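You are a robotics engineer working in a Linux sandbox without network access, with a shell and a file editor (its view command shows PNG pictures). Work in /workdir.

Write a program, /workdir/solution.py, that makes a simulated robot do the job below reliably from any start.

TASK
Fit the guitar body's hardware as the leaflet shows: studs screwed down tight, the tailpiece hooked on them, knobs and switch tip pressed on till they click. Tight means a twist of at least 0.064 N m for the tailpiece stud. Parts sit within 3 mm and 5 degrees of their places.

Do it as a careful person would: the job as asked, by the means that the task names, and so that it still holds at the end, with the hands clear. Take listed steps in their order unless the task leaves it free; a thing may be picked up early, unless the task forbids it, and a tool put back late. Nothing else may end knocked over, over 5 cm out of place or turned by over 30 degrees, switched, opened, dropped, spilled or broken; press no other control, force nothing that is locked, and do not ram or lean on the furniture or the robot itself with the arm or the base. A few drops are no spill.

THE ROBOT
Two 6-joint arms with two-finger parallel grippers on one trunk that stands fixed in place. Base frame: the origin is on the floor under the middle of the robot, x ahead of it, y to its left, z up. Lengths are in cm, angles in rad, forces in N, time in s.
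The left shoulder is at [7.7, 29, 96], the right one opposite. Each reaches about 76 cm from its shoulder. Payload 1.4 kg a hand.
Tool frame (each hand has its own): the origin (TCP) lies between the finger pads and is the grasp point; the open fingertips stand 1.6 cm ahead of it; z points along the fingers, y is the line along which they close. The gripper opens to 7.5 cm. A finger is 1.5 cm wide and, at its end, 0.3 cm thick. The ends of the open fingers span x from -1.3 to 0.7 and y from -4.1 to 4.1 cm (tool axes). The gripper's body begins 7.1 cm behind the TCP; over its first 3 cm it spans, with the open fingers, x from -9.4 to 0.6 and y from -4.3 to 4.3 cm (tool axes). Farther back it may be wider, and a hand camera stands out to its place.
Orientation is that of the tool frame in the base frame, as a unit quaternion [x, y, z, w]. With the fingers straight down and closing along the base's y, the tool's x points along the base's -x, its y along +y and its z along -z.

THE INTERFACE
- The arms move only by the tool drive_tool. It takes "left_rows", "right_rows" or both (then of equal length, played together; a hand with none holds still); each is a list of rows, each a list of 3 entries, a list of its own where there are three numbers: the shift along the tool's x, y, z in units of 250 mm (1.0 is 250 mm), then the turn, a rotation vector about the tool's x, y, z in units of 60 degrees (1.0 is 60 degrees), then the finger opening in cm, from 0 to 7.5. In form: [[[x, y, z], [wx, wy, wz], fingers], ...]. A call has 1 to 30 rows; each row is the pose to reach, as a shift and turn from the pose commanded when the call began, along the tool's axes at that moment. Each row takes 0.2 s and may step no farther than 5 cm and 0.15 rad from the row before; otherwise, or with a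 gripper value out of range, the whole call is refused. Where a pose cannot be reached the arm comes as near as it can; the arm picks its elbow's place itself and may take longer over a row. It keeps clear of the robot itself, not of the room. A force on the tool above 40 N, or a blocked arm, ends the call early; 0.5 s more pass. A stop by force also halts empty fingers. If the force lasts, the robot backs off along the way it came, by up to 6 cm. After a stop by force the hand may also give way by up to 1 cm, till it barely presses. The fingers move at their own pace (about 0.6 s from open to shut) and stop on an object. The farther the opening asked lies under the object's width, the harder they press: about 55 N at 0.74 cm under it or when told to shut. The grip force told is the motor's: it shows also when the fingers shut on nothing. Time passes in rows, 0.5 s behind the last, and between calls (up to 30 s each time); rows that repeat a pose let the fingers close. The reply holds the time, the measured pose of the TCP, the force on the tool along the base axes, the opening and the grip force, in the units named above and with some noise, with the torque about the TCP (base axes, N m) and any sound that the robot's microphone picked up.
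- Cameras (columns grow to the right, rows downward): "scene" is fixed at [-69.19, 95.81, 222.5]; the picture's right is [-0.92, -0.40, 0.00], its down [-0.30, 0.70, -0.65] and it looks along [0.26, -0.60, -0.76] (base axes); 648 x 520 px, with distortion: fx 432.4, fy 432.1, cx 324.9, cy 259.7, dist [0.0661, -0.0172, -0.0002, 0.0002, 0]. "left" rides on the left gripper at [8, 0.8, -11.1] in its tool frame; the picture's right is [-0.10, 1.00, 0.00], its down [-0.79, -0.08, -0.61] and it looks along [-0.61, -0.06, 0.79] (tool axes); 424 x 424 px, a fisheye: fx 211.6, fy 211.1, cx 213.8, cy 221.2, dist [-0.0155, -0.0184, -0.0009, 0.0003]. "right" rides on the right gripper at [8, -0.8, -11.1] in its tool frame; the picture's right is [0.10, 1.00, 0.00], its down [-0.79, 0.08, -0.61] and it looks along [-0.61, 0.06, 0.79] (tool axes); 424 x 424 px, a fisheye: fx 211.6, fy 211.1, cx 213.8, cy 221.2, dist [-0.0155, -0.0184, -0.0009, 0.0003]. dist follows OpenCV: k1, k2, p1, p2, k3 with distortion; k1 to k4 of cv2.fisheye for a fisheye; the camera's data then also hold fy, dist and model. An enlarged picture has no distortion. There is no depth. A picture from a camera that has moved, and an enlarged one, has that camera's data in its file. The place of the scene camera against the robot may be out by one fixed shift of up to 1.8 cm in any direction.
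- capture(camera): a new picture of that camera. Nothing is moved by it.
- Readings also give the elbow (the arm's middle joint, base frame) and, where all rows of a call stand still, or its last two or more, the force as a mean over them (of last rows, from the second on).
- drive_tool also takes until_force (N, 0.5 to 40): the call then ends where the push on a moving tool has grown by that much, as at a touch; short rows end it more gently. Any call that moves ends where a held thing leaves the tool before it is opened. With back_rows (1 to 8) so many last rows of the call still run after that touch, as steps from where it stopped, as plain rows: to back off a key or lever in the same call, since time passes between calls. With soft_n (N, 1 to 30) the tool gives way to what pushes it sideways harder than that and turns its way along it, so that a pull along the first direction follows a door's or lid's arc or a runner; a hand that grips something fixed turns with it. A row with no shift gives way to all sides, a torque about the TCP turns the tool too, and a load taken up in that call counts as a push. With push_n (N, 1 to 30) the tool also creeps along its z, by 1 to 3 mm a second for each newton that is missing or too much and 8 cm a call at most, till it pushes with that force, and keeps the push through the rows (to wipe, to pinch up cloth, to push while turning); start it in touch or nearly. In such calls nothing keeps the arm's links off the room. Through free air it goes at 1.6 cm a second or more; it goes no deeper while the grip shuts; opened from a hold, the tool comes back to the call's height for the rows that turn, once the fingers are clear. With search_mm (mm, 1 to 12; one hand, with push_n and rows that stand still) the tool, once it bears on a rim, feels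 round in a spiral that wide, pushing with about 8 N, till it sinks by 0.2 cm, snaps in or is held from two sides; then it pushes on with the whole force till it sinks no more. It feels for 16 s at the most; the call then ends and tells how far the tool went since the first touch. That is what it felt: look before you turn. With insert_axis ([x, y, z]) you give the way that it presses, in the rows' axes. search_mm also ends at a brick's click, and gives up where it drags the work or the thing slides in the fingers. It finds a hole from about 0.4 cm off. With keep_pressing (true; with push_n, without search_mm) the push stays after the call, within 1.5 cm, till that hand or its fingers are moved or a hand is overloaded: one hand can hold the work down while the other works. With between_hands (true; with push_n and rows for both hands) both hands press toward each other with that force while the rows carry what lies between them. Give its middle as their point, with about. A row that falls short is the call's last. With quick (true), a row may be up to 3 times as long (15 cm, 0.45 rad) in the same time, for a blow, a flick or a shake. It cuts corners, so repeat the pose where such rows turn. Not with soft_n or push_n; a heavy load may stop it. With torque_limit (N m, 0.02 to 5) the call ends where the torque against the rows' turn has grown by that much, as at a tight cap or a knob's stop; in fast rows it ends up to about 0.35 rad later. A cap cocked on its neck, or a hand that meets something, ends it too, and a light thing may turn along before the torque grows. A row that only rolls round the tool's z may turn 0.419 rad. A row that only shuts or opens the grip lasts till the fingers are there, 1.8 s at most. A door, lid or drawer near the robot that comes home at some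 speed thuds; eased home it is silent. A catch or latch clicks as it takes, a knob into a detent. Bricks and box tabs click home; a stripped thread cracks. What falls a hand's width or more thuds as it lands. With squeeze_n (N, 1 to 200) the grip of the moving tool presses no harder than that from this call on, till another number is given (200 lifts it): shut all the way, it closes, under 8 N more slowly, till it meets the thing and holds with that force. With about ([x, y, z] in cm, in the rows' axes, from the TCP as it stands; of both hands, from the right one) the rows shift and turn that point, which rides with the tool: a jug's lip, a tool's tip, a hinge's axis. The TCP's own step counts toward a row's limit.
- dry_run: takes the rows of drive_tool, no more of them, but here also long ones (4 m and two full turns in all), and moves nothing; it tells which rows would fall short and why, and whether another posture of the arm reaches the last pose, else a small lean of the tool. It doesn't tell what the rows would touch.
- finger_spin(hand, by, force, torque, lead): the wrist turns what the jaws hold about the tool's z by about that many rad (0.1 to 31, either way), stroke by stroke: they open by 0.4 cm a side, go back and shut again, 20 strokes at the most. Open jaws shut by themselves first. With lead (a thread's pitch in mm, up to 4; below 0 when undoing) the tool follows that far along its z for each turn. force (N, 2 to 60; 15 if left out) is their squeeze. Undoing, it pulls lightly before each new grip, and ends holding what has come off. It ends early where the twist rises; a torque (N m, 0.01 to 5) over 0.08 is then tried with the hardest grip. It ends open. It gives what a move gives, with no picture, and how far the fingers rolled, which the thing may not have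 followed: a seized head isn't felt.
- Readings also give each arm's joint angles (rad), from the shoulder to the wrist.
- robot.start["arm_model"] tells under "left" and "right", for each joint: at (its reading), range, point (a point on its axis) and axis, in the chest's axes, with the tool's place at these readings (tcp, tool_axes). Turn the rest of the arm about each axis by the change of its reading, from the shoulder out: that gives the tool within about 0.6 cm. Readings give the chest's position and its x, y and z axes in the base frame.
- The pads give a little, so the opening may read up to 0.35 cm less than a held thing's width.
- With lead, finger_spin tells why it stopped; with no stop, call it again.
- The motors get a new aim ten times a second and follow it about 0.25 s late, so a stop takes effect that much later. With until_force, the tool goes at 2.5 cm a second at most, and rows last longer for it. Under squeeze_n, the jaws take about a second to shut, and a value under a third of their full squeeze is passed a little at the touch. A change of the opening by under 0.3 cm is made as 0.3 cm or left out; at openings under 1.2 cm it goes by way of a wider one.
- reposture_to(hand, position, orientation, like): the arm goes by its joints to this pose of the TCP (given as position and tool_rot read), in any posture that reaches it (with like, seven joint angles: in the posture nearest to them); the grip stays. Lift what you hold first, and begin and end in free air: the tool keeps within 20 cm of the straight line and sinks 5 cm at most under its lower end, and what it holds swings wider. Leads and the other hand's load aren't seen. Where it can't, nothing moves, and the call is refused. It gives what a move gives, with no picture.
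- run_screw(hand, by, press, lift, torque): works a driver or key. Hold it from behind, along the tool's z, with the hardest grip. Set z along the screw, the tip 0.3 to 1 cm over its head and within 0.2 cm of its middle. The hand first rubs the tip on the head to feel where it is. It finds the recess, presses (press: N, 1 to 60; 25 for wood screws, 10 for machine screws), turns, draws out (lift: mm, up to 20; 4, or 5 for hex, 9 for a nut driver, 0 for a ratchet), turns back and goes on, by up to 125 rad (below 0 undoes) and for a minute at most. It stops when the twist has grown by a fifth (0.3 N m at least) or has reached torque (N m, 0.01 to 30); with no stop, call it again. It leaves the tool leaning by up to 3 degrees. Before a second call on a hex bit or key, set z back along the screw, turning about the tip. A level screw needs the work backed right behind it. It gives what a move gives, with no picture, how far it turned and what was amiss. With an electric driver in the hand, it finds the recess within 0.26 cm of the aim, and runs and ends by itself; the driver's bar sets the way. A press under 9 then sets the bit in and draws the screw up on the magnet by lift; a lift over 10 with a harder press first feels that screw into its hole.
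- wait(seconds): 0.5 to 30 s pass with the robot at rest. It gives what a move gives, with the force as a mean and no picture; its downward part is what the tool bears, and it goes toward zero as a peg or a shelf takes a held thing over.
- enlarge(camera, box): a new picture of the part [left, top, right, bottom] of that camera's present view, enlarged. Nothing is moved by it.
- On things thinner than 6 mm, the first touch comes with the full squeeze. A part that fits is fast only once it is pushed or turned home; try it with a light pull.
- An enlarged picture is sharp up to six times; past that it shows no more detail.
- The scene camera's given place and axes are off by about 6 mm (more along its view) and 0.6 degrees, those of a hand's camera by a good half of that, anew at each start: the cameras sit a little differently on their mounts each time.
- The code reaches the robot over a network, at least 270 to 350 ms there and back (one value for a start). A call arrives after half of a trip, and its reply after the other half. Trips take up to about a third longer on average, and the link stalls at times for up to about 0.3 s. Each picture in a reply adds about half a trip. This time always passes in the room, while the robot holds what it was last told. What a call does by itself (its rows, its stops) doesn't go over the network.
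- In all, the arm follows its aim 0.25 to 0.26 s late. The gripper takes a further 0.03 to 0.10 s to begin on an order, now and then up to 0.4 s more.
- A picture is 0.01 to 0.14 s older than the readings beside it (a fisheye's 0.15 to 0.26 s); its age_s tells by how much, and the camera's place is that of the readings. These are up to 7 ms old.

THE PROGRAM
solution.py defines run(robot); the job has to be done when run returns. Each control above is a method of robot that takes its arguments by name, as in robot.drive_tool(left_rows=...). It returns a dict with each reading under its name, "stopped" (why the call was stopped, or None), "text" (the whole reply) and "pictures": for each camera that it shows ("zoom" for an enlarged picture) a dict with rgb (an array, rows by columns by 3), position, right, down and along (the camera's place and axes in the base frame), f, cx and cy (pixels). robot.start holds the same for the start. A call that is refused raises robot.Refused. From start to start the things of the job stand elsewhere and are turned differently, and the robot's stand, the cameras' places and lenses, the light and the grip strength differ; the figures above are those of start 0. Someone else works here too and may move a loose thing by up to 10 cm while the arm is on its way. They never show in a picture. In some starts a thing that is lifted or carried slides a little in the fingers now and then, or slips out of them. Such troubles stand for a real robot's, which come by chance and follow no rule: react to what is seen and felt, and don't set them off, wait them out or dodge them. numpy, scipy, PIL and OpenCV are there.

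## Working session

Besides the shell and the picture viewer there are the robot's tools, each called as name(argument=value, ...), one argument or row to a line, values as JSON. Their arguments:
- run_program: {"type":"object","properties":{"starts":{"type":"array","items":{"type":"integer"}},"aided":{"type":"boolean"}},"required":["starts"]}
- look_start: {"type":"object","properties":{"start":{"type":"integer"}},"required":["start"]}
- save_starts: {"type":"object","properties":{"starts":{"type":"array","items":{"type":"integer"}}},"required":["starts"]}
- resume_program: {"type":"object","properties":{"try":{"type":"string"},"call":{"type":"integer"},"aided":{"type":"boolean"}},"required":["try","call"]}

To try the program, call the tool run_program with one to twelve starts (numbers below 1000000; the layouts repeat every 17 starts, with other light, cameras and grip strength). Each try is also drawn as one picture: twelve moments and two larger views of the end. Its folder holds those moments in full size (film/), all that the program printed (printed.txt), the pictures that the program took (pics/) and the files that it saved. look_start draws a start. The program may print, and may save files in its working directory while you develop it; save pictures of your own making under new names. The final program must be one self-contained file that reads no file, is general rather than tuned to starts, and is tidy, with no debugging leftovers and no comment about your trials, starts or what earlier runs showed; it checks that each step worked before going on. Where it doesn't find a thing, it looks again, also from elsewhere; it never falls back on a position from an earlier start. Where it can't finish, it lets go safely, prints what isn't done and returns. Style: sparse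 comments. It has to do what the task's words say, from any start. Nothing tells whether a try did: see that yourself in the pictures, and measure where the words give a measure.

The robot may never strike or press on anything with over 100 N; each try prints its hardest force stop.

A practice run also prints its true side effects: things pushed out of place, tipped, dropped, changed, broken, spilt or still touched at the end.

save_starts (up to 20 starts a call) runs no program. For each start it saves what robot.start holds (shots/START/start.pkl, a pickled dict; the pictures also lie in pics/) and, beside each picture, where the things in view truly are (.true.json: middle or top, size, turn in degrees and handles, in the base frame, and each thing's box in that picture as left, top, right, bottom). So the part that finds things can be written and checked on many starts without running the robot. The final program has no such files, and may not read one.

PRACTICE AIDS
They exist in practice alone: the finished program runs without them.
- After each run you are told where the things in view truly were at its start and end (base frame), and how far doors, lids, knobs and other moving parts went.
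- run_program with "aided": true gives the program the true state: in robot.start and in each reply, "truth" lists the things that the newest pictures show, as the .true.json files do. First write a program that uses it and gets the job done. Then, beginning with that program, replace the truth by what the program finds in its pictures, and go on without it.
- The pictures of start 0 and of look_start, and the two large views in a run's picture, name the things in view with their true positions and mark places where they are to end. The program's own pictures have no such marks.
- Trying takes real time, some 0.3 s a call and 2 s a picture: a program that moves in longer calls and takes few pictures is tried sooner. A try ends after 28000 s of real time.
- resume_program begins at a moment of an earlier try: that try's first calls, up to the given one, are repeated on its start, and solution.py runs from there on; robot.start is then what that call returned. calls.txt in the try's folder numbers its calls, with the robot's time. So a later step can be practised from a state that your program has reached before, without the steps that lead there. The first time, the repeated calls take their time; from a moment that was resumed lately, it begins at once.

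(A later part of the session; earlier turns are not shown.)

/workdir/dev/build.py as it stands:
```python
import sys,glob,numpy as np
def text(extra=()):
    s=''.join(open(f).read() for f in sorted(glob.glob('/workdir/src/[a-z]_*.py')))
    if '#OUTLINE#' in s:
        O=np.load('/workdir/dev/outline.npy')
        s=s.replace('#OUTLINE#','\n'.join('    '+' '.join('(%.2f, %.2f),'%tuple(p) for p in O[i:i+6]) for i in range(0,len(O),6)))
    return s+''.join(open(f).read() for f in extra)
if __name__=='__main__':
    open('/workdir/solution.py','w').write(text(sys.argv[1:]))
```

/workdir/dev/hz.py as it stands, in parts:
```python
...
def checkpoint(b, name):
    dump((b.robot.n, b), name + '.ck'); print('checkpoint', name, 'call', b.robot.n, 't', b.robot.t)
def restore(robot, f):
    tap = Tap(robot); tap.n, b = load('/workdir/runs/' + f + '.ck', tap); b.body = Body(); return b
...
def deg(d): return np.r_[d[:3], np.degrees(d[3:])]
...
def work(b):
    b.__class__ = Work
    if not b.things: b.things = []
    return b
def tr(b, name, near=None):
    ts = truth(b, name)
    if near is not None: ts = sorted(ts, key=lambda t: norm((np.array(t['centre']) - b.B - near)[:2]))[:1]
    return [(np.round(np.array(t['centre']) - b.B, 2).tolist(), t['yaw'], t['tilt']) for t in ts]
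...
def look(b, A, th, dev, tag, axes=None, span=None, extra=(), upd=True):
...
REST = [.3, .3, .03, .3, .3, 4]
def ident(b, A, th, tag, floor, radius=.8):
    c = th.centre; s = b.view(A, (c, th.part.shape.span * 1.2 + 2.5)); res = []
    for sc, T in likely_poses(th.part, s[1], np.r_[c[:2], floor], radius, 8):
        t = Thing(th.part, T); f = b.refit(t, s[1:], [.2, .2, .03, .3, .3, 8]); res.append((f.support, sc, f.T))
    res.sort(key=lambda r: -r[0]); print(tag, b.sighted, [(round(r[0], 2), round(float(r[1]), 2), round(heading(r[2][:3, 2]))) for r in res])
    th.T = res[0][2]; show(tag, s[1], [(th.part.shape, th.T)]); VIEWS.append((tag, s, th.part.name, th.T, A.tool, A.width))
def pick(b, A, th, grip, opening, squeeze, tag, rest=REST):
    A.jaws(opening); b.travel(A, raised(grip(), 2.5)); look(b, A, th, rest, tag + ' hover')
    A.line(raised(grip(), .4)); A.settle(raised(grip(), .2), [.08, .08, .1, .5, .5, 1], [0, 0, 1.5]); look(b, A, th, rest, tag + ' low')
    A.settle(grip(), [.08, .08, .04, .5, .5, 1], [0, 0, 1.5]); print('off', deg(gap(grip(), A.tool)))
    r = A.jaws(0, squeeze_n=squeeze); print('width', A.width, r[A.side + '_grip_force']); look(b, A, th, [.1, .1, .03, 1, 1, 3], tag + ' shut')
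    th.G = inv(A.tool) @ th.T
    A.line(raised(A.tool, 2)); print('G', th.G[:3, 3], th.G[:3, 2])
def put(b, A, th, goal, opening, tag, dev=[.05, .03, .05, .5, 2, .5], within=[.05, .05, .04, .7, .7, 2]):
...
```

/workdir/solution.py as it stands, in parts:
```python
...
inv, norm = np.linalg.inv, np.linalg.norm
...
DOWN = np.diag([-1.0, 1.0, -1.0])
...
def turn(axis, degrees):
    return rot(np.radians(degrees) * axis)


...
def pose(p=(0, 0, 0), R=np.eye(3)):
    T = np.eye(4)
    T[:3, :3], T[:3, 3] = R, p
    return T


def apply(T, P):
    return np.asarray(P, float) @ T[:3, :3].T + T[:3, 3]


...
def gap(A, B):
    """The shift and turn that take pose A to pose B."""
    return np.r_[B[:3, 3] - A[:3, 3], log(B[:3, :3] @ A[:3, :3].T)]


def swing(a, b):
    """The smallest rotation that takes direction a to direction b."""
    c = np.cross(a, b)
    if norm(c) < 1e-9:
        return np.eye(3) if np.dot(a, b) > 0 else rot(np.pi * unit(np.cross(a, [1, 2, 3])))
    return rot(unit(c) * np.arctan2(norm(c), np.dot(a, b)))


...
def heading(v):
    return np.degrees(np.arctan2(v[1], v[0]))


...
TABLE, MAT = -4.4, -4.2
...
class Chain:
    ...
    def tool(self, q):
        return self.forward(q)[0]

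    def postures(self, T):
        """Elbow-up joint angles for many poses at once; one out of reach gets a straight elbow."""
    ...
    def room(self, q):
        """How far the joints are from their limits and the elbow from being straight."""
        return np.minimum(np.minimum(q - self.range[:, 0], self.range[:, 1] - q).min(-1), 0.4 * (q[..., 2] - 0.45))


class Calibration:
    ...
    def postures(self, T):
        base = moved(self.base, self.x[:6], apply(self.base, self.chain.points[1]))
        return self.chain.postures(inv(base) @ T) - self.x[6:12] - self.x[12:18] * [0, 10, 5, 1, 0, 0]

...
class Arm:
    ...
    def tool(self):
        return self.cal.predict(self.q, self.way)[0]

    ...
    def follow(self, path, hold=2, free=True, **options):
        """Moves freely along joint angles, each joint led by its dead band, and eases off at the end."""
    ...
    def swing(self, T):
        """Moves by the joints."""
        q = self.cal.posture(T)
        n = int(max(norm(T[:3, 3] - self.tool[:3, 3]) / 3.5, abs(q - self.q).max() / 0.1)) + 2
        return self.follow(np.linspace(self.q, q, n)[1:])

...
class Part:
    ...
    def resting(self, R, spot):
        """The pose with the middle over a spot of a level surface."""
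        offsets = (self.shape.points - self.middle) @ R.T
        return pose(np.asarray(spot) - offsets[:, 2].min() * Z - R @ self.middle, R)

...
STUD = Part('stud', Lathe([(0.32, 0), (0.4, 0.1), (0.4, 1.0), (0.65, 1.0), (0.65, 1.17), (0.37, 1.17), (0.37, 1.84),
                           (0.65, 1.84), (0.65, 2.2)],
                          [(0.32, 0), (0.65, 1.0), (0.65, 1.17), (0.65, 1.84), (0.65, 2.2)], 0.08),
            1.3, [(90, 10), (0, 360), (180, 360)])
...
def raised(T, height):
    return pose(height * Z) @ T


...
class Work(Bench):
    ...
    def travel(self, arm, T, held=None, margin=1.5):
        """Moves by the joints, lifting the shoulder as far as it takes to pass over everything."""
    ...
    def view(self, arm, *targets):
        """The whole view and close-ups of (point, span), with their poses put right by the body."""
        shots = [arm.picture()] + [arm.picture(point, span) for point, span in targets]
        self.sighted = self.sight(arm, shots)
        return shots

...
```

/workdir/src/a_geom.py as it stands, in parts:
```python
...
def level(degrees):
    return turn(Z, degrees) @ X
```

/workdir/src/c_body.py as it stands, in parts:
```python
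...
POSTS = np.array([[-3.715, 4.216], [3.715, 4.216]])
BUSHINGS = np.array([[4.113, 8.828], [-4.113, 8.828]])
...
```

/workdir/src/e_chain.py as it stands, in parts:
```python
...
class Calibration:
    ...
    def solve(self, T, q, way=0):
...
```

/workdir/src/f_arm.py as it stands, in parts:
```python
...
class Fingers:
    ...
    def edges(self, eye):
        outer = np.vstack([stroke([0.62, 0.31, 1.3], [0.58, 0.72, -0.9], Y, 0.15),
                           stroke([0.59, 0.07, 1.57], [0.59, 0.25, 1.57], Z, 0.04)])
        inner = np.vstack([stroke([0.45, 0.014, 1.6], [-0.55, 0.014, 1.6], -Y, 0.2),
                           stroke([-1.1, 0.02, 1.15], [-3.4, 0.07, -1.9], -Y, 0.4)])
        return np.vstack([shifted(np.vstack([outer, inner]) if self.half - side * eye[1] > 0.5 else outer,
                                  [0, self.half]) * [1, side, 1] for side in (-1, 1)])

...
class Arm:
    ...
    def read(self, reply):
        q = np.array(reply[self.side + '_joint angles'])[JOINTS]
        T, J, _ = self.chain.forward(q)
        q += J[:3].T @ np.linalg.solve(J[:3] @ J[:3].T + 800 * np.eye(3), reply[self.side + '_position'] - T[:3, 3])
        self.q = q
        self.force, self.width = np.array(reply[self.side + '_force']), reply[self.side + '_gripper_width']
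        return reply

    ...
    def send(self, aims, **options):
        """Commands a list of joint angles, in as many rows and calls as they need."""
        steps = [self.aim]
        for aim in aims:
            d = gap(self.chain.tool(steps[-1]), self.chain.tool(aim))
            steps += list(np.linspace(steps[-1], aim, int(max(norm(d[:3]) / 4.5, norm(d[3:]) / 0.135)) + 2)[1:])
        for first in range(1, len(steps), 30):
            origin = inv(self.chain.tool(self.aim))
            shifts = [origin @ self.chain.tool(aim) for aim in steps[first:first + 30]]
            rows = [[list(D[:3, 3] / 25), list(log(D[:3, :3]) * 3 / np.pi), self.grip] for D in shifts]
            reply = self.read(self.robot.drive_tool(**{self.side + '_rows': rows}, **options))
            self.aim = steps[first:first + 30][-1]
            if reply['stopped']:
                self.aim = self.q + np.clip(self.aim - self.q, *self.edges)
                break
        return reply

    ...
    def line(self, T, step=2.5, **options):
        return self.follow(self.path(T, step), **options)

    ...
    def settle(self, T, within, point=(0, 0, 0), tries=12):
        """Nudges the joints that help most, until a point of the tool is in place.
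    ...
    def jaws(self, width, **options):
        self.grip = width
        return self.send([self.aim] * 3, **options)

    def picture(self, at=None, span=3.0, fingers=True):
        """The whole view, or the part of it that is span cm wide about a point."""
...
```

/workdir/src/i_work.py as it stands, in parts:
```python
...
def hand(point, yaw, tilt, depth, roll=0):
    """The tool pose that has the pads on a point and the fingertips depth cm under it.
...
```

```bash
cd /workdir; cat > dev/e15.py <<'E'
@guarded
def run(robot):
    b=work(restore(robot,'019_start1/screwed')); L,R=b.left,b.right
    th=b.st[1]; A=L; c=BUSHINGS[0]; top=1.29
    H=lambda yaw,z: hand(np.r_[c,z],yaw,0,.75)
    hi,lo=10,-50
    A.line(H(hi,top))
    for sq in (0,12,18,0,25,35,50,200):
        A.settle(H(hi,top),[.1,.1,.1,2,2,5],[0,0,1.5],4)
        if sq: r=A.jaws(0,squeeze_n=sq); print('sq',sq,A.width,r['left_grip_force'])
        out=[]; q=A.q
        for y in np.linspace(hi,lo,6)[1:]:
            q2=A.cal.solve(H(y,top),q,A.way); way=np.sign(q2-q); lead=np.where(way>0,A.edges[1],A.edges[0])
            r=A.send([q2+lead]*3); q=q2; out.append((r['left_torque'][2],round((A.aim-A.q)[5]*1000,1),round((A.aim-A.q)[0]*1000,1)))
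        print(sq,' '.join('%.2f/%.0f/%.0f'%o for o in out))
        A.jaws(2.6); A.line(H(hi,top),step=6); A.picture(np.r_[c,top],1); print('    ',tr(b,'stud',th.centre))
E
python3 dev/build.py dev/hz.py dev/e15.py; python3 -c "import solution"
```

```text
(no output)
```

resume_program(
  try="019_start1",
  call=282,
  aided=true,
)

```text
start 1: the program ran to its end; ended at 766 s after 82 calls; force stops 0; side effects: none; picture: runs/020_start1/film.png
truly, at the start (base frame, cm): soapbar pickup middle [63.1, -24.6, 75.1], turned 21.0 degrees; soapbar pickup middle [50.7, -27.2, 75.1], turned 137.0 degrees; tailpiece middle [41.5, 24.1, 77.0], turned -90.0 degrees; bridge middle [41.5, 29.5, 76.9], turned -90.0 degrees; tailpiece stud middle [26.8, 34.4, 74.6], turned -17.0 degrees; tailpiece stud middle [54.8, 18.3, 74.6], turned 78.0 degrees; control knob middle [20.1, -29.7, 75.8], turned -39.0 degrees; control knob middle [30.0, -36.2, 75.4], turned 64.0 degrees; control knob middle [41.1, -28.6, 74.8], turned -173.0 degrees; switch tip middle [40.4, -22.8, 74.4], turned 96.0 degrees; knob board middle [23.4, -29.4, 74.8], turned -89.0 degrees; guitar body middle [34.5, -2.0, 77.3], turned -90.0 degrees; parts board middle [35.0, 27.0, 75.1], turned -90.0 degrees; leaflet middle [69.3, 4.1, 87.3], turned -94.0 degrees
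truly, at the end (base frame, cm): soapbar pickup middle [63.1, -24.6, 75.1], turned 21.0 degrees; soapbar pickup middle [34.5, -11.2, 78.3], turned 91.0 degrees; tailpiece middle [41.5, 24.1, 77.0], turned -90.0 degrees; bridge middle [41.5, 29.5, 76.9], turned -90.0 degrees; tailpiece stud middle [26.8, 34.4, 74.6], turned -17.0 degrees; tailpiece stud middle [38.6, 6.8, 78.6], turned 89.0 degrees; control knob middle [20.1, -29.7, 75.8], turned -39.0 degrees; control knob middle [30.0, -36.2, 75.4], turned 64.0 degrees; control knob middle [41.1, -28.6, 74.8], turned -173.0 degrees; guitar body middle [34.5, -2.0, 77.3], turned -90.0 degrees; knob board middle [23.4, -29.4, 74.8], turned -89.0 degrees; parts board middle [35.0, 27.0, 75.1], turned -90.0 degrees; leaflet middle [69.3, 4.1, 87.3], turned -94.0 degrees; bass ukulele neck middle [24.0, -69.5, 75.4], turned -90.0 degrees; purple power plug middle [33.5, 48.5, 74.6], turned -90.0 degrees
0 0.04/-14/7 0.04/-12/4 0.06/-15/4 0.03/-11/7 0.04/-14/3
     [([4.1, 8.75, 0.2], 96.0, 0)]
sq 12 1.2 11.3
12 0.07/-18/4 0.09/-20/4 0.16/-23/4 0.15/-26/4 0.11/-22/4
     [([4.1, 8.75, 0.2], 96.0, 0)]
sq 18 1.2 15.8
18 0.12/-22/7 0.14/-28/4 0.09/-23/4 0.14/-30/2 0.09/-25/2
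     [([4.1, 8.75, 0.2], 96.0, 0)]
0 0.03/-13/7 0.07/-12/6 0.08/-14/5 0.06/-17/4 0.07/-14/6
     [([4.1, 8.75, 0.2], 96.0, 0)]
sq 25 1.18 21.0
25 0.18/-27/7 0.12/-23/3 0.22/-32/4 0.12/-28/4 0.18/-30/2
     [([4.1, 8.75, 0.2], 89.0, 0)]
sq 35 1.18 30.4
35 0.28/-37/9 0.20/-32/4 0.23/-37/6 0.23/-35/4 0.23/-39/4
     [([4.1, 8.75, 0.2], 89.0, 0)]
sq 50 1.16 51.1
50 0.40/-53/7 0.39/-53/6 0.42/-58/7 0.36/-49/6 0.45/-56/6
     [([4.1, 8.75, 0.2], 89.0, 0)]
sq 200 1.16 51.4
200 0.42/-60/8 0.34/-46/8 0.36/-54/8 0.32/-46/7 0.35/-54/6
     [([4.1, 8.75, 0.2], 89.0, 0)]
```

```bash
cd /workdir; ls -l --time-style=full-iso runs/019_start1/solution.py runs/019_start1/film.png runs/020_start1/solution.py runs/020_start1/film.png runs/018_start1/film.png; ls runs/019_start1/pics | wc -l; cat >> dev/hz.py <<'E'
def upright(th, p, yaw, tilt):
    T = pose(p, turn(Z, yaw) @ turn(Y, tilt) @ DOWN) @ th.G
    return pose(p, swing(T[:3, 2], Z) @ T[:3, :3])
def screw(b, A, th, c, n=13):
    top = 2.03; th.T = pose(np.r_[c, top - 2.2])
    H = lambda yaw, z: hand(np.r_[c, z], yaw, 0, .75)
    yaws = np.arange(-180, 180, 5); ok = yaws[A.chain.room(A.cal.postures(np.array([H(y, 2) for y in yaws]))) > .1]
    hi, lo = ok[-1], ok[-1] - 200
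    A.jaws(2.6); b.travel(A, raised(H(hi, top), 2.5)); b.view(A); A.line(H(hi, top)); A.settle(H(hi, top), [.15, .15, .1, 2, 2, 5], [0, 0, 1.5], 3)
    def arc(a, z0, e, z1):
        path = [A.q]
        for y, z in zip(np.linspace(a, e, 8), np.linspace(z0, z1, 8)): path.append(A.cal.solve(H(y, z), path[-1], A.way))
        return path[2:]
    for k in range(n):
        A.jaws(0, squeeze_n=35); low = max(top - .07, 1.29)
        r = A.follow(arc(hi, top - .1, lo, low - .1), free=False); print('tw %.2f %.0f' % (r[A.side + '_torque'][2], (A.aim - A.q)[5] * 1000), end=' '); top = low
        A.jaws(2.6); A.follow(arc(lo, top, hi, top)); print(np.round(gap(H(hi, top), A.tool)[:3], 2), end=' | ')
    A.line(raised(A.tool, 3)); th.T = pose(np.r_[c, -.9]); look(b, A, th, [.02, .02, .15, .2, .2, 1], 'end'); print(tr(b, 'stud', th.centre))
E
cat > dev/e16.py <<'E'
@guarded
def run(robot):
    b=work(restore(robot,'019_start1/screwed')); L,R=b.left,b.right
    th=b.st[0]; A=L
    b.travel(A,hand(th.centre+[2,0,4],30,10,0)); ident(b,A,th,'id',TABLE)
    def grip(): 
        h=heading(th.T[:3,2]); yaw=(h+90-70+90)%180-90+70
        return hand(apply(th.T,[0,0,1.1])+[0,.35,0],yaw,0,.55)
    print(heading(th.T[:3,2]))
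    pick(b,A,th,grip,3.8,20,'pick')
    spot=np.array([-2,15,0.]); yaw=-130
    T=th.T; goal=STUD.resting(turn(Z,yaw-heading(T[:3,2]))@T[:3,:3],spot)
    if A.chain.room(A.cal.postures(goal@inv(th.G)))<.1: yaw=50; goal=STUD.resting(turn(Z,yaw-heading(T[:3,2]))@T[:3,:3],spot)
    print(yaw)
    put(b,A,th,goal,3.8,'lay'); look(b,A,th,REST,'laid')
    def grip(): return hand(apply(th.T,[0,0,1.6]),heading(th.T[:3,2]),42,.55)
    pick(b,A,th,grip,3,20,'tilt')
    goal=upright(th,np.r_[BUSHINGS[1],.25],-50,-48)
    put(b,A,th,goal,0,'ins',within=[.03,.03,.05,.7,.7,3])
    checkpoint(b,'above')
    for z in (0,-.2,-.4):
        A.line(raised(goal,z-.25)@inv(th.G),free=False); print(z,(A.tool@th.G)[:3,3]-np.r_[BUSHINGS[1],0],A.force)
    A.jaws(3); th.T=A.tool@th.G; th.G=None; A.line(raised(A.tool,2.5)); look(b,A,th,[.1,.1,.2,3,3,1],'free'); print(tr(b,'stud',th.centre))
    screw(b,A,th,BUSHINGS[1])
    checkpoint(b,'studs')
E
python3 dev/build.py dev/hz.py dev/e16.py; python3 -c "import solution"
```

```text
-rw-r--r-- 1 agent agent 1112418 1970-01-01 00:00:00.000000000 +0000 runs/018_start1/film.png
-rw-r--r-- 1 agent agent 1109257 1970-01-01 00:00:00.000000000 +0000 runs/019_start1/film.png
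-rw-r--r-- 1 agent agent   56455 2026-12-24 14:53:59.031036879 +0000 runs/019_start1/solution.py
-rw-r--r-- 1 agent agent 1089302 1970-01-01 00:00:00.000000000 +0000 runs/020_start1/film.png
-rw-r--r-- 1 agent agent   56077 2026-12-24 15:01:08.083666406 +0000 runs/020_start1/solution.py
60
```

resume_program(
  try="019_start1",
  call=282,
  aided=true,
)

```text
start 1: the program ran to its end; ended at 631 s after 9 calls; force stops 0; side effects: wb board is still touched; picture: runs/021_start1/film.png
truly, at the start (base frame, cm): soapbar pickup middle [63.1, -24.6, 75.1], turned 21.0 degrees; soapbar pickup middle [50.7, -27.2, 75.1], turned 137.0 degrees; tailpiece middle [41.5, 24.1, 77.0], turned -90.0 degrees; bridge middle [41.5, 29.5, 76.9], turned -90.0 degrees; tailpiece stud middle [26.8, 34.4, 74.6], turned -17.0 degrees; tailpiece stud middle [54.8, 18.3, 74.6], turned 78.0 degrees; control knob middle [20.1, -29.7, 75.8], turned -39.0 degrees; control knob middle [30.0, -36.2, 75.4], turned 64.0 degrees; control knob middle [41.1, -28.6, 74.8], turned -173.0 degrees; switch tip middle [40.4, -22.8, 74.4], turned 96.0 degrees; knob board middle [23.4, -29.4, 74.8], turned -89.0 degrees; guitar body middle [34.5, -2.0, 77.3], turned -90.0 degrees; parts board middle [35.0, 27.0, 75.1], turned -90.0 degrees; leaflet middle [69.3, 4.1, 87.3], turned -94.0 degrees
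truly, at the end (base frame, cm): soapbar pickup middle [63.1, -24.6, 75.1], turned 21.0 degrees; soapbar pickup middle [34.5, -11.2, 78.3], turned 91.0 degrees; tailpiece middle [41.5, 24.1, 77.0], turned -90.0 degrees; bridge middle [41.5, 29.5, 76.9], turned -90.0 degrees; tailpiece stud middle [26.8, 34.4, 74.6], turned -17.0 degrees; tailpiece stud middle [38.6, 6.8, 78.6], turned 96.0 degrees; control knob middle [20.1, -29.7, 75.8], turned -39.0 degrees; control knob middle [30.0, -36.2, 75.4], turned 64.0 degrees; control knob middle [41.1, -28.6, 74.8], turned -173.0 degrees; parts board middle [35.0, 27.0, 75.1], turned -90.0 degrees; purple power plug middle [33.5, 48.5, 74.6], turned -90.0 degrees; purple power lead middle [23.7, 52.5, 74.3]; knob board middle [23.4, -29.4, 74.8], turned -89.0 degrees; purple power plug middle [33.5, 56.5, 74.6], turned -90.0 degrees; orange patch plug middle [33.6, 63.5, 74.7], turned -90.0 degrees; guitar body middle [34.5, -2.0, 77.3], turned -90.0 degrees
id True [(np.float64(0.5), 0.67, 163), (np.float64(0.44), 0.62, 161), (np.float64(0.44), 0.68, 161), (np.float64(0.28), 0.65, 87), (np.float64(0.26), 0.63, 48), (np.float64(0.25), 0.57, -23), (np.float64(0.22), 0.59, 176), (np.float64(0.17), 0.55, 9)]
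163.4903045545256
pick hover sight False 0.0 [0. 0. 0. 0. 0. 0.] | fit 0.46 [ 0.126  0.124 -0.003 -0.023 -0.071 -1.843] | at [-6.551 36.243 -3.782] z [-0.949  0.315 -0.002] h -20.1
Traceback (most recent call last):
  File "solution.py", line 1076, in run
    try: f(robot)
         ~^^^^^^^
  File "solution.py", line 1185, in run
    pick(b,A,th,grip,3.8,20,'pick')
    ~~~~^^^^^^^^^^^^^^^^^^^^^^^^^^^
  File "solution.py", line 1145, in pick
    A.line(raised(grip(), .4)); A.settle(raised(grip(), .2), [.08, .08, .1, .5, .5, 1], [0, 0, 1.5]); look(b, A, th, rest, tag + ' low')
                                ~~~~~~~~^^^^^^^^^^^^^^^^^^^^^^^^^^^^^^^^^^^^^^^^^^^^^^^^^^^^^^^^^^^^
  File "solution.py", line 718, in settle
    self.follow([self.q + np.sign(change) * np.maximum(abs(change + lash), 0.0011)], hold=1)
    ~~~~~~~~~~~^^^^^^^^^^^^^^^^^^^^^^^^^^^^^^^^^^^^^^^^^^^^^^^^^^^^^^^^^^^^^^^^^^^^^^^^^^^^^
  File "solution.py", line 667, in follow
    raise Trouble('the %s arm was held up (%s)' % (self.side, reply['stopped']))
<run_path>.Trouble: the left arm was held up (None)
```

```bash
cd /workdir; head -c 1500 runs/021_start1/printed.txt | sed 's/sight True//'
```

```text
id True [(np.float64(0.5), 0.67, 163), (np.float64(0.44), 0.62, 161), (np.float64(0.44), 0.68, 161), (np.float64(0.28), 0.65, 87), (np.float64(0.26), 0.63, 48), (np.float64(0.25), 0.57, -23), (np.float64(0.22), 0.59, 176), (np.float64(0.17), 0.55, 9)]
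163.4903045545256
pick hover sight False 0.0 [0. 0. 0. 0. 0. 0.] | fit 0.46 [ 0.126  0.124 -0.003 -0.023 -0.071 -1.843] | at [-6.551 36.243 -3.782] z [-0.949  0.315 -0.002] h -20.1
Traceback (most recent call last):
  File "solution.py", line 1076, in run
    try: f(robot)
         ~^^^^^^^
  File "solution.py", line 1185, in run
    pick(b,A,th,grip,3.8,20,'pick')
    ~~~~^^^^^^^^^^^^^^^^^^^^^^^^^^^
  File "solution.py", line 1145, in pick
    A.line(raised(grip(), .4)); A.settle(raised(grip(), .2), [.08, .08, .1, .5, .5, 1], [0, 0, 1.5]); look(b, A, th, rest, tag + ' low')
                                ~~~~~~~~^^^^^^^^^^^^^^^^^^^^^^^^^^^^^^^^^^^^^^^^^^^^^^^^^^^^^^^^^^^^
  File "solution.py", line 718, in settle
    self.follow([self.q + np.sign(change) * np.maximum(abs(change + lash), 0.0011)], hold=1)
    ~~~~~~~~~~~^^^^^^^^^^^^^^^^^^^^^^^^^^^^^^^^^^^^^^^^^^^^^^^^^^^^^^^^^^^^^^^^^^^^^^^^^^^^^
  File "solution.py", line 667, in follow
    raise Trouble('the %s arm was held up (%s)' % (self.side, reply['stopped']))
<run_path>.Trouble: the left arm was held up (None)
```

View /workdir/runs/021_start1/show0.png

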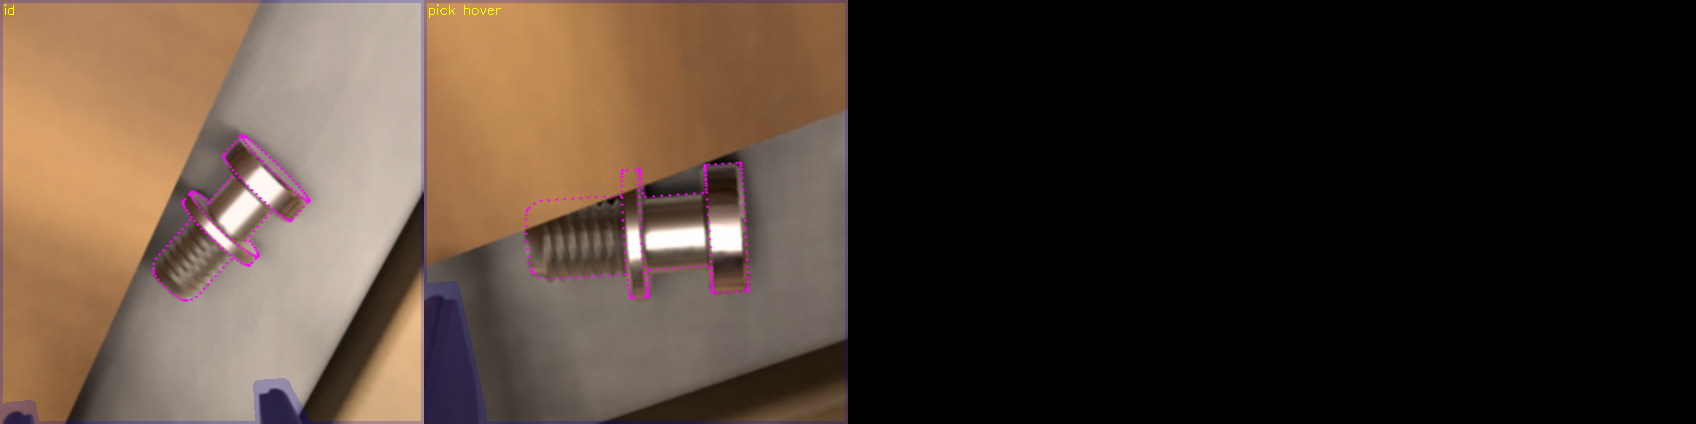

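```bash
cd /workdir; python3 - <<'E'
s=open('dev/e16.py').read()
s=s.replace("""        return hand(apply(th.T,[0,0,1.1])+[0,.35,0],yaw,0,.55)""","""        p=apply(th.T,[0,0,1.1]); p[1]=apply(th.T,[0,0,0])[1]+.62
        return hand(p,88,0,.55)""")
s=s.replace("print(heading(th.T[:3,2]))","print(heading(th.T[:3,2]),th.T[:3,3])")
open('dev/e16.py','w').write(s)
E
python3 dev/build.py dev/hz.py dev/e16.py
```

```text
(no output)
```

resume_program(
  try="019_start1",
  call=282,
  aided=true,
)

```text
start 1: the program ran to its end; ended at 1010 s after 165 calls; force stops 0; side effects: wb stud0 is still touched; picture: runs/022_start1/film.png
truly, at the start (base frame, cm): soapbar pickup middle [63.1, -24.6, 75.1], turned 21.0 degrees; soapbar pickup middle [50.7, -27.2, 75.1], turned 137.0 degrees; tailpiece middle [41.5, 24.1, 77.0], turned -90.0 degrees; bridge middle [41.5, 29.5, 76.9], turned -90.0 degrees; tailpiece stud middle [26.8, 34.4, 74.6], turned -17.0 degrees; tailpiece stud middle [54.8, 18.3, 74.6], turned 78.0 degrees; control knob middle [20.1, -29.7, 75.8], turned -39.0 degrees; control knob middle [30.0, -36.2, 75.4], turned 64.0 degrees; control knob middle [41.1, -28.6, 74.8], turned -173.0 degrees; switch tip middle [40.4, -22.8, 74.4], turned 96.0 degrees; knob board middle [23.4, -29.4, 74.8], turned -89.0 degrees; guitar body middle [34.5, -2.0, 77.3], turned -90.0 degrees; parts board middle [35.0, 27.0, 75.1], turned -90.0 degrees; leaflet middle [69.3, 4.1, 87.3], turned -94.0 degrees
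truly, at the end (base frame, cm): soapbar pickup middle [63.1, -24.6, 75.1], turned 21.0 degrees; soapbar pickup middle [34.5, -11.2, 78.3], turned 91.0 degrees; tailpiece middle [41.5, 24.1, 77.0], turned -90.0 degrees; bridge middle [41.5, 29.5, 76.9], turned -90.0 degrees; tailpiece stud middle [30.4, 6.8, 78.6], turned 145.0 degrees; tailpiece stud middle [38.6, 6.8, 78.6], turned 96.0 degrees; control knob middle [20.1, -29.7, 75.8], turned -39.0 degrees; control knob middle [30.0, -36.2, 75.4], turned 64.0 degrees; control knob middle [41.1, -28.6, 74.8], turned -173.0 degrees; guitar body middle [34.5, -2.0, 77.3], turned -90.0 degrees; knob board middle [23.4, -29.4, 74.8], turned -89.0 degrees; parts board middle [35.0, 27.0, 75.1], turned -90.0 degrees; bass ukulele neck middle [24.0, -69.5, 75.4], turned -90.0 degrees; leaflet middle [69.3, 4.1, 87.3], turned -94.0 degrees; purple power plug middle [33.5, 48.5, 74.6], turned -90.0 degrees
.758] | at [-2.764 14.248  0.66 ] z [0.68  0.733 0.019] h 24.0
tilt low sight True 0.65 [-0.049 -0.004  0.01  -0.189  0.129  0.135] | fit 0.56 [ 0.034 -0.029  0.009 -0.171  0.16   0.035] | at [-2.73  14.219  0.673] z [0.68  0.733 0.015] h 18.5
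off [-0.034  0.05  -0.012  0.174  0.085  0.279]
width 1.23 18.9
tilt shut sight True 0.66 [-0.013 -0.049 -0.006  0.034  0.003 -0.076] | fit 0.57 [-0.051  0.07   0.027  1.217 -1.114  0.536] | at [-2.773 14.283  0.669] z [0.673 0.739 0.043] h 37.4
G [ 0.825 -0.009  2.333] [-0.714  0.004 -0.7  ]
ins over sight True 0.49 [-0.025 -0.06   0.043 -0.125 -0.127 -0.026] | fit 0.69 [-0.003  0.003 -0.036  2.171  1.681  0.004] | at [-4.202  9.198  1.995] z [ 0.037 -0.047  0.998] h -50.2
ins near sight True 0.49 [ 0.075  0.069 -0.012 -0.156 -0.127  0.106] | fit 0.61 [-0.01   0.028  0.033  0.99   0.378 -0.007] | at [-4.204  8.835  0.426] z [ 0.012 -0.022  1.   ] h -50.4
False [-0.037  0.005 -0.135  0.985  1.077  1.041]
checkpoint above call 367 t 750.4
0 [-0.055 -0.016  0.02 ] [-0.5  0.   1.6]
-0.2 [-0.03  -0.007 -0.114] [-1.   0.1  3.1]
-0.4 [-0.023 -0.003 -0.138] [-3.2  2.3  8.5]
free sight True 0.5 [-0.018 -0.02  -0.011  0.342  0.113 -0.077] | fit 0.59 [ 0.014 -0.014 -0.03   1.041  0.998 -0.008] | at [-4.04   8.736 -0.184] z [ 0.012 -0.012  1.   ] h -50.6
[([-4.1, 8.75, 0.9], 144.0, 0)]
tw 0.07 -17 [-0.05  0.05 -0.15] | tw 0.03 -15 [-0.03 -0.02 -0.11] | tw 0.05 -17 [-0.07  0.01 -0.11] | tw 0.04 -13 [ 0.04 -0.   -0.04] | tw 0.05 -17 [ 0.    0.01 -0.03] | tw 0.04 -15 [-0.01  0.04  0.01] | tw 0.05 -13 [0.02 0.01 0.03] | tw 0.05 -15 [0.08 0.06 0.02] | tw 0.15 -17 [-0.03  0.07  0.  ] | tw 0.07 -12 [ 0.06  0.   -0.06] | tw 0.23 -34 [-0.01  0.05 -0.04] |    #447 stopped in row 1 (left hand): the held thing left the tool; the commanded pose is now the measured one
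Traceback (most recent call last):
  File "solution.py", line 1076, in run
    try: f(robot)
         ~^^^^^^^
  File "solution.py", line 1200, in run
    screw(b,A,th,BUSHINGS[1])
    ~~~~~^^^^^^^^^^^^^^^^^^^^
  File "solution.py", line 1173, in screw
    r = A.follow(arc(hi, top - .1, lo, low - .1), free=False); print('tw %.2f %.0f' % (r[A.side + '_torque'][2], (A.aim - A.q)[5] * 1000), end=' '); top = low
  File "solution.py", line 667, in follow
    raise Trouble('the %s arm was held up (%s)' % (self.side, reply['stopped']))
<run_path>.Trouble: the left arm was held up (stopped in row 1 (left hand): the held thing left the tool; the commanded pose is now the measured one)
```

```bash
cd /workdir; head -c 2000 runs/022_start1/printed.txt | sed 's/sight True//'
```

```text
id True [(np.float64(0.5), 0.67, 163), (np.float64(0.45), 0.62, 161), (np.float64(0.44), 0.68, 161), (np.float64(0.28), 0.65, 79), (np.float64(0.28), 0.63, 41), (np.float64(0.25), 0.57, -23), (np.float64(0.22), 0.59, 176), (np.float64(0.17), 0.55, 9)]
163.46318333191172 [-6.667 36.151 -3.779]
pick hover sight False 0.0 [0. 0. 0. 0. 0. 0.] | fit 0.4 [ 0.105  0.152 -0.    -0.036 -0.123 -0.25 ] | at [-6.564 36.299 -3.777] z [-0.957  0.289 -0.003] h -17.5
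pick low sight False 0.0 [0. 0. 0. 0. 0. 0.] | fit 0.44 [-0.104  0.047  0.003 -0.06  -0.198 -0.759] | at [-6.672 36.332 -3.769] z [-0.953  0.301 -0.007] h -17.7
off [-0.016  0.002 -0.015  0.023 -0.067 -0.049]
width 2.22 16.6
pick shut sight False 0.0 [0. 0. 0. 0. 0. 0.] | fit 0.39 [ 0.01   0.045 -0.008  0.148  0.544  2.804] | at [-6.647 36.429 -3.788] z [-0.967  0.254  0.003] h 168.8
G [ 0.427 -1.096  1.148] [-0.219  0.976 -0.004]
50
lay over  0.61 [-0.021 -0.049  0.033  0.064 -0.186 -0.046] | fit 0.46 [ 0.01   0.007  0.011 -0.633 -3.146 -0.05 ] | at [-2.753 14.305  2.72 ] z [0.64  0.768 0.024] h -14.3
lay near  0.57 [ 0.     0.017  0.036  0.07  -0.067  0.069] | fit 0.55 [ 0.006 -0.002 -0.033 -0.178 -0.705  0.312] | at [-2.722 14.131  0.696] z [0.637 0.77  0.012] h 13.4
True [-0.019  0.009 -0.013  0.027 -0.551 -0.092]
laid  0.62 [-0.065 -0.043  0.011 -0.045 -0.143 -0.075] | fit 0.5 [-0.039  0.062  0.014  0.262 -0.227 -1.022] | at [-2.751 14.207  0.661] z [0.658 0.753 0.016] h 21.9
tilt hover  0.64 [ 0.015  0.038 -0.011  0.088 -0.029 -0.014] | fit 0.56 [ 0.012  0.018  0.002  0.13  -0.121 -1.758] | at [-2.764 14.248  0.66 ] z [0.68  0.733 0.019] h 24.0
tilt low  0.65 [-0.049 -0.004  0.01  -0.189  0.129  0.135] | fit 0.56 [ 0.034 -0.029  0.009 -0.171  0.16   0.035] | at [-2.73  14.219  0.673] z [0.68  0.733 0.015] h 18.5
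off [-0.034  0.05  -0.012  0.174  0.085  0.279]
width 1.23 18.9
tilt shut  0.66 [-0.013 -0.049 -0.006  0.034  0.003 -0.076] | fit 0.57 [-0.051  
```

View /workdir/runs/022_start1/show0.png

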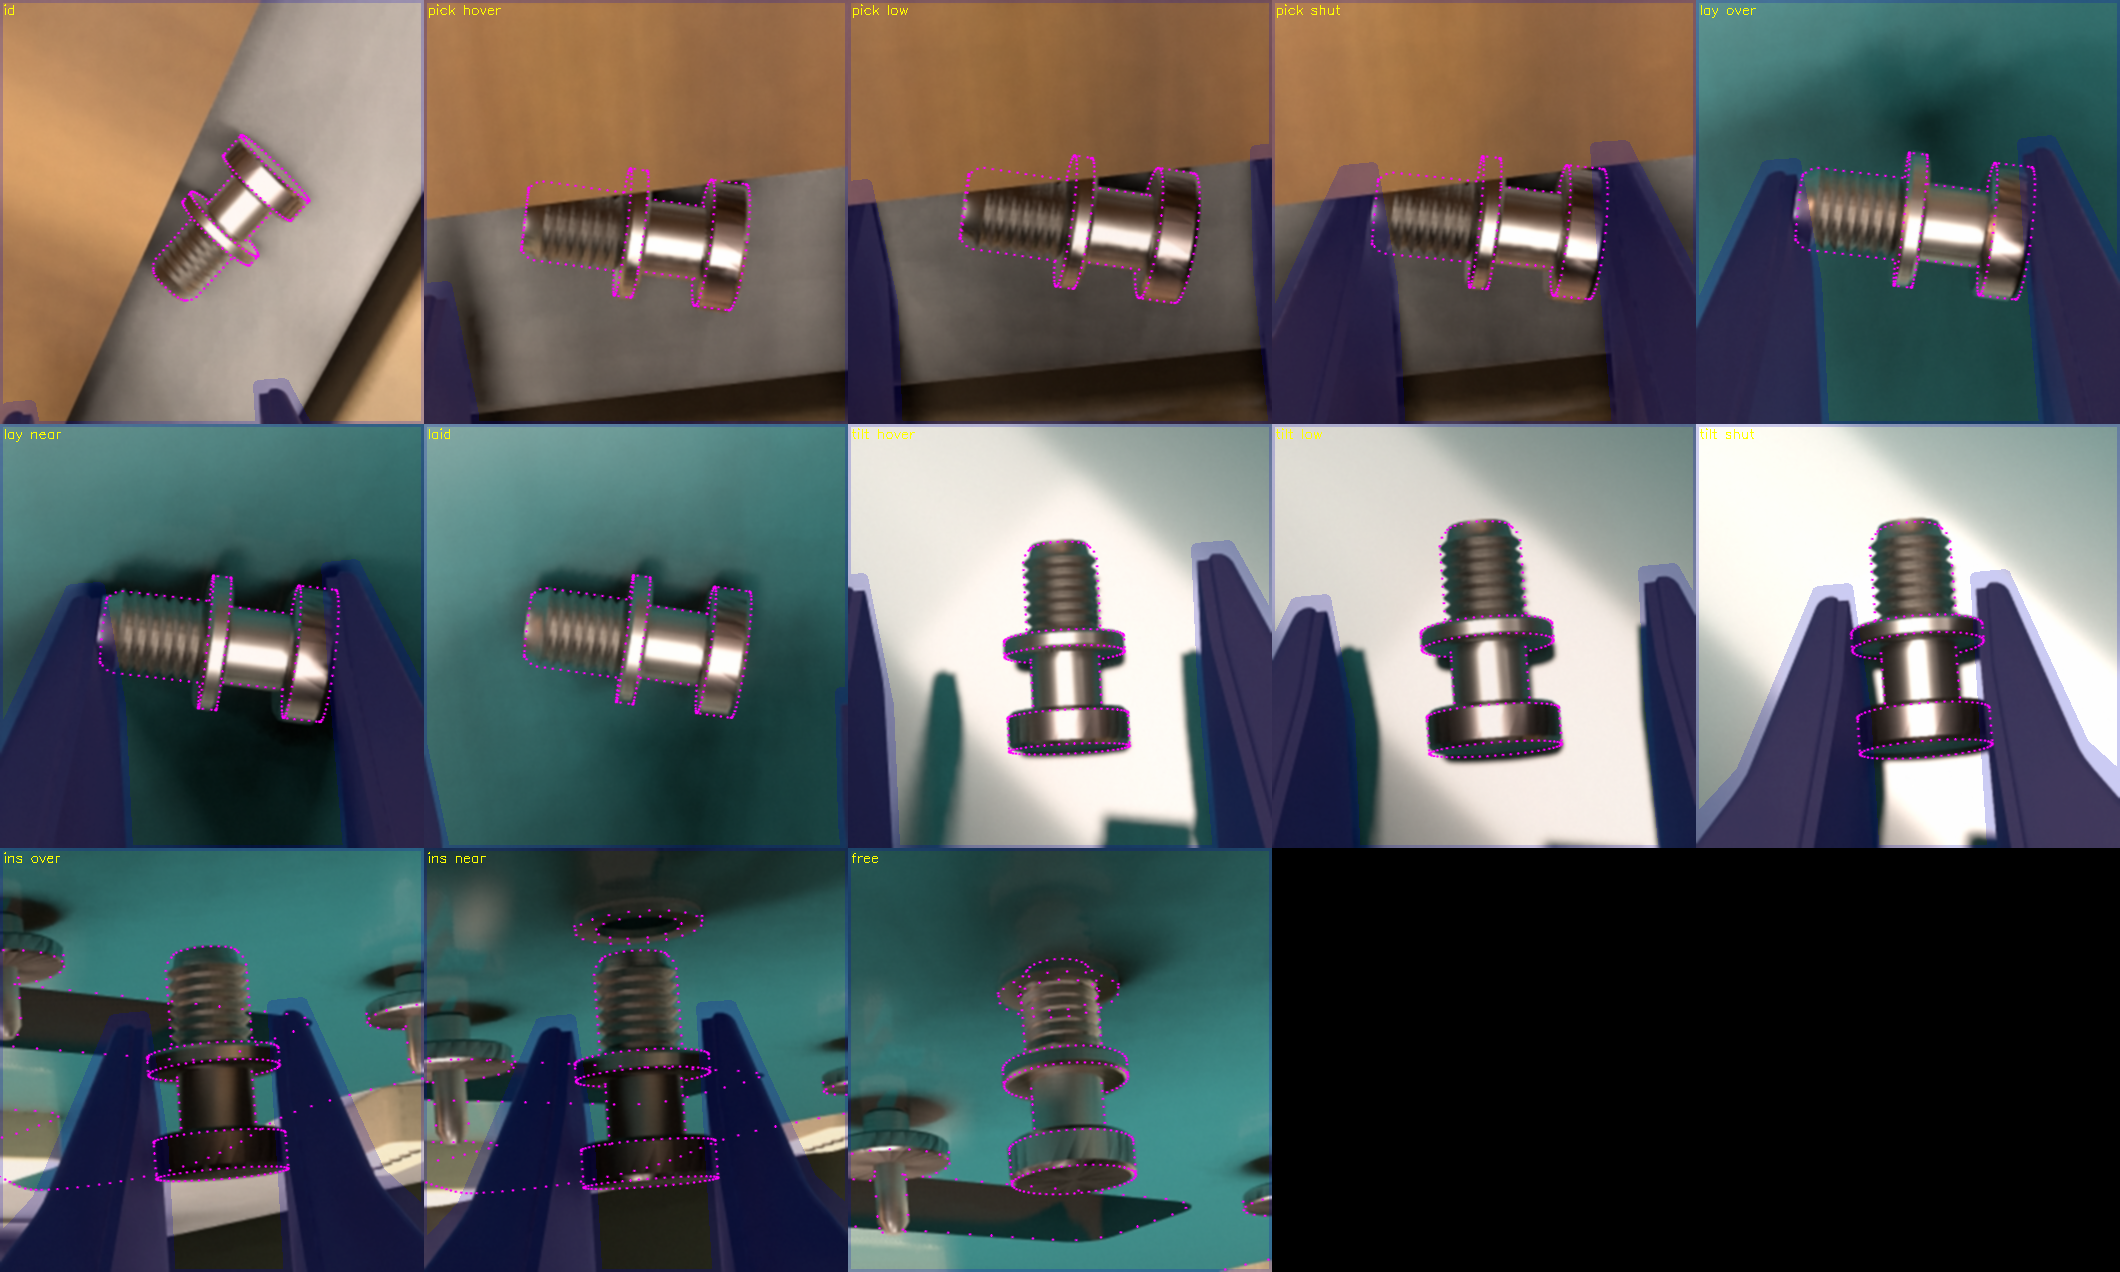

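```bash
cd /workdir; python3 - <<'E'
s=open('src/f_arm.py').read()
s=s.replace("""                self.aim = self.q + np.clip(self.aim - self.q, *self.edges)
                break""","""                self.aim = self.q.copy()
                break""")
open('src/f_arm.py','w').write(s)
E
cat > dev/e17.py <<'E'
@guarded
def run(robot):
    b=work(restore(robot,'022_start1/above')); L,R=b.left,b.right; A=L; b.robot.n=447
    A.read(robot.start); A.aim=A.q.copy()
    for th,c in zip(b.st,BUSHINGS[::-1]): th.G=None; th.T=pose(np.r_[c,-.91])
    A.jaws(2.6); A.line(raised(A.tool,3))
    for yaw,tilt in ((-100,-40),(0,-40),(-60,20),(60,-20)):
        th=b.st[0]; b.travel(A,hand(th.centre+[0,0,2.5]-2*level(yaw),yaw,tilt,0)); look(b,A,th,[.01,.01,.1,.1,.1,1],'stud',upd=False,extra=[(b.st[1].centre,3)] if yaw==0 else ())
    th=b.tp
    def grip(): return hand(apply(th.T,[0,0,.5]),heading(th.T[:3,0]),-10,.4)
    b.travel(A,raised(hand(th.centre+[4,0,0],0,15,0),6)); look(b,A,th,REST,'top',span=12); look(b,A,b.br,REST,'top',span=11)
    pick(b,A,th,grip,3.6,30,'tp')
    goal=pose([0,8.91,.15]); start=pose([0,10.6,.15]); dev=[.05,.03,.05,.3,1,.3]
    put(b,A,th,start,0,'tp',dev=dev,within=[.03,.1,.03,.5,.3,.5])
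    look(b,A,th,dev,'start',1); A.settle(start@inv(th.G),[.03,.1,.03,.5,.3,.5],th.G[:3,3])
    checkpoint(b,'start')
    for y in (10.2,9.8,9.4,9,8.7,8.4):
        A.line(pose([0,y,.15])@inv(th.G),free=False); print(y,deg(gap(goal,A.tool@th.G)),A.force)
    look(b,A,th,dev,'in',1)
    A.line(pose([0,8.95,.15])@inv(th.G),free=False)
    A.jaws(3); th.T=A.tool@th.G; th.G=None; A.line(raised(A.tool,2.5)); look(b,A,th,[.1,.1,.1,1,1,1],'free'); print(tr(b,'tailpiece',th.centre))
    checkpoint(b,'tp')
    th=b.br
    def grip(): return hand(apply(th.T,[0,0,.5]),heading(th.T[:3,0]),-10,.45)
    pick(b,A,th,grip,3.2,30,'br')
    goal=pose([0,POSTS[0,1],1.8])
    put(b,A,th,goal,0,'br',dev=dev,within=[.03,.03,.05,.7,.5,.3])
    checkpoint(b,'brabove')
    for z in (1.6,1.4,1.1,.8,.6):
        A.line(pose([0,POSTS[0,1],z])@inv(th.G),free=False); print(z,deg(gap(pose([0,POSTS[0,1],0]),A.tool@th.G)),A.force)
    A.jaws(2.6); th.T=A.tool@th.G; th.G=None; A.line(raised(A.tool,2.5)); look(b,A,th,[.1,.1,.2,1,1,1],'free'); print(tr(b,'bridge',th.centre))
    checkpoint(b,'br')
E
python3 dev/build.py dev/hz.py dev/e17.py
```

```text
(no output)
```

resume_program(
  try="022_start1",
  call=447,
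  aided=true,
)

```text
start 1: the program ran to its end; ended at 1024 s after 6 calls; force stops 0; side effects: none; picture: runs/023_start1/film.png
truly, at the start (base frame, cm): soapbar pickup middle [63.1, -24.6, 75.1], turned 21.0 degrees; soapbar pickup middle [50.7, -27.2, 75.1], turned 137.0 degrees; tailpiece middle [41.5, 24.1, 77.0], turned -90.0 degrees; bridge middle [41.5, 29.5, 76.9], turned -90.0 degrees; tailpiece stud middle [26.8, 34.4, 74.6], turned -17.0 degrees; tailpiece stud middle [54.8, 18.3, 74.6], turned 78.0 degrees; control knob middle [20.1, -29.7, 75.8], turned -39.0 degrees; control knob middle [30.0, -36.2, 75.4], turned 64.0 degrees; control knob middle [41.1, -28.6, 74.8], turned -173.0 degrees; switch tip middle [40.4, -22.8, 74.4], turned 96.0 degrees; knob board middle [23.4, -29.4, 74.8], turned -89.0 degrees; guitar body middle [34.5, -2.0, 77.3], turned -90.0 degrees; parts board middle [35.0, 27.0, 75.1], turned -90.0 degrees; leaflet middle [69.3, 4.1, 87.3], turned -94.0 degrees
truly, at the end (base frame, cm): soapbar pickup middle [63.1, -24.6, 75.1], turned 21.0 degrees; soapbar pickup middle [34.5, -11.2, 78.3], turned 91.0 degrees; tailpiece middle [41.5, 24.1, 77.0], turned -90.0 degrees; bridge middle [41.5, 29.5, 76.9], turned -90.0 degrees; tailpiece stud middle [30.4, 6.8, 78.6], turned 144.0 degrees; tailpiece stud middle [38.6, 6.8, 78.6], turned 96.0 degrees; control knob middle [20.1, -29.7, 75.8], turned -39.0 degrees; control knob middle [30.0, -36.2, 75.4], turned 64.0 degrees; control knob middle [41.1, -28.6, 74.8], turned -173.0 degrees; guitar body middle [34.5, -2.0, 77.3], turned -90.0 degrees; knob board middle [23.4, -29.4, 74.8], turned -89.0 degrees; parts board middle [35.0, 27.0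, 75.1], turned -90.0 degrees; bass ukulele neck middle [24.0, -69.5, 75.4], turned -90.0 degrees; leaflet middle [69.3, 4.1, 87.3], turned -94.0 degrees; purple power plug middle [33.5, 48.5, 74.6], turned -90.0 degrees
stud sight True 0.5 [ 0.018  0.025  0.05   0.041 -0.14   0.026] | fit 0.59 [ 0.016 -0.007  0.021  0.022 -0.01   0.001] | at [-4.097  8.821 -0.889] z [-0. -0.  1.] h 0.0
   #453 left hand out of reach, approached as far as the arm can: row 22 (row 22: the arm would meet the robot's body; short by 0.3 cm and 0.122 rad)
Traceback (most recent call last):
  File "solution.py", line 1076, in run
    try: f(robot)
         ~^^^^^^^
  File "solution.py", line 1183, in run
    th=b.st[0]; b.travel(A,hand(th.centre+[0,0,2.5]-2*level(yaw),yaw,tilt,0)); look(b,A,th,[.01,.01,.1,.1,.1,1],'stud',upd=False,extra=[(b.st[1].centre,3)] if yaw==0 else ())
                ~~~~~~~~^^^^^^^^^^^^^^^^^^^^^^^^^^^^^^^^^^^^^^^^^^^^^^^^^^^^^
  File "solution.py", line 1009, in travel
    arm.follow(np.vstack([(path + np.outer(lift, up))[int(lift[0] == 0):], q]))
    ~~~~~~~~~~^^^^^^^^^^^^^^^^^^^^^^^^^^^^^^^^^^^^^^^^^^^^^^^^^^^^^^^^^^^^^^^^^
  File "solution.py", line 667, in follow
    raise Trouble('the %s arm was held up (%s)' % (self.side, reply['stopped']))
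<run_path>.Trouble: the left arm was held up (None)
```

```bash
cd /workdir; head -c 2500 runs/023_start1/printed.txt | sed 's/sight True//'
```

```text
stud  0.5 [ 0.018  0.025  0.05   0.041 -0.14   0.026] | fit 0.59 [ 0.016 -0.007  0.021  0.022 -0.01   0.001] | at [-4.097  8.821 -0.889] z [-0. -0.  1.] h 0.0
   #453 left hand out of reach, approached as far as the arm can: row 22 (row 22: the arm would meet the robot's body; short by 0.3 cm and 0.122 rad)
Traceback (most recent call last):
  File "solution.py", line 1076, in run
    try: f(robot)
         ~^^^^^^^
  File "solution.py", line 1183, in run
    th=b.st[0]; b.travel(A,hand(th.centre+[0,0,2.5]-2*level(yaw),yaw,tilt,0)); look(b,A,th,[.01,.01,.1,.1,.1,1],'stud',upd=False,extra=[(b.st[1].centre,3)] if yaw==0 else ())
                ~~~~~~~~^^^^^^^^^^^^^^^^^^^^^^^^^^^^^^^^^^^^^^^^^^^^^^^^^^^^^
  File "solution.py", line 1009, in travel
    arm.follow(np.vstack([(path + np.outer(lift, up))[int(lift[0] == 0):], q]))
    ~~~~~~~~~~^^^^^^^^^^^^^^^^^^^^^^^^^^^^^^^^^^^^^^^^^^^^^^^^^^^^^^^^^^^^^^^^^
  File "solution.py", line 667, in follow
    raise Trouble('the %s arm was held up (%s)' % (self.side, reply['stopped']))
<run_path>.Trouble: the left arm was held up (None)
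```

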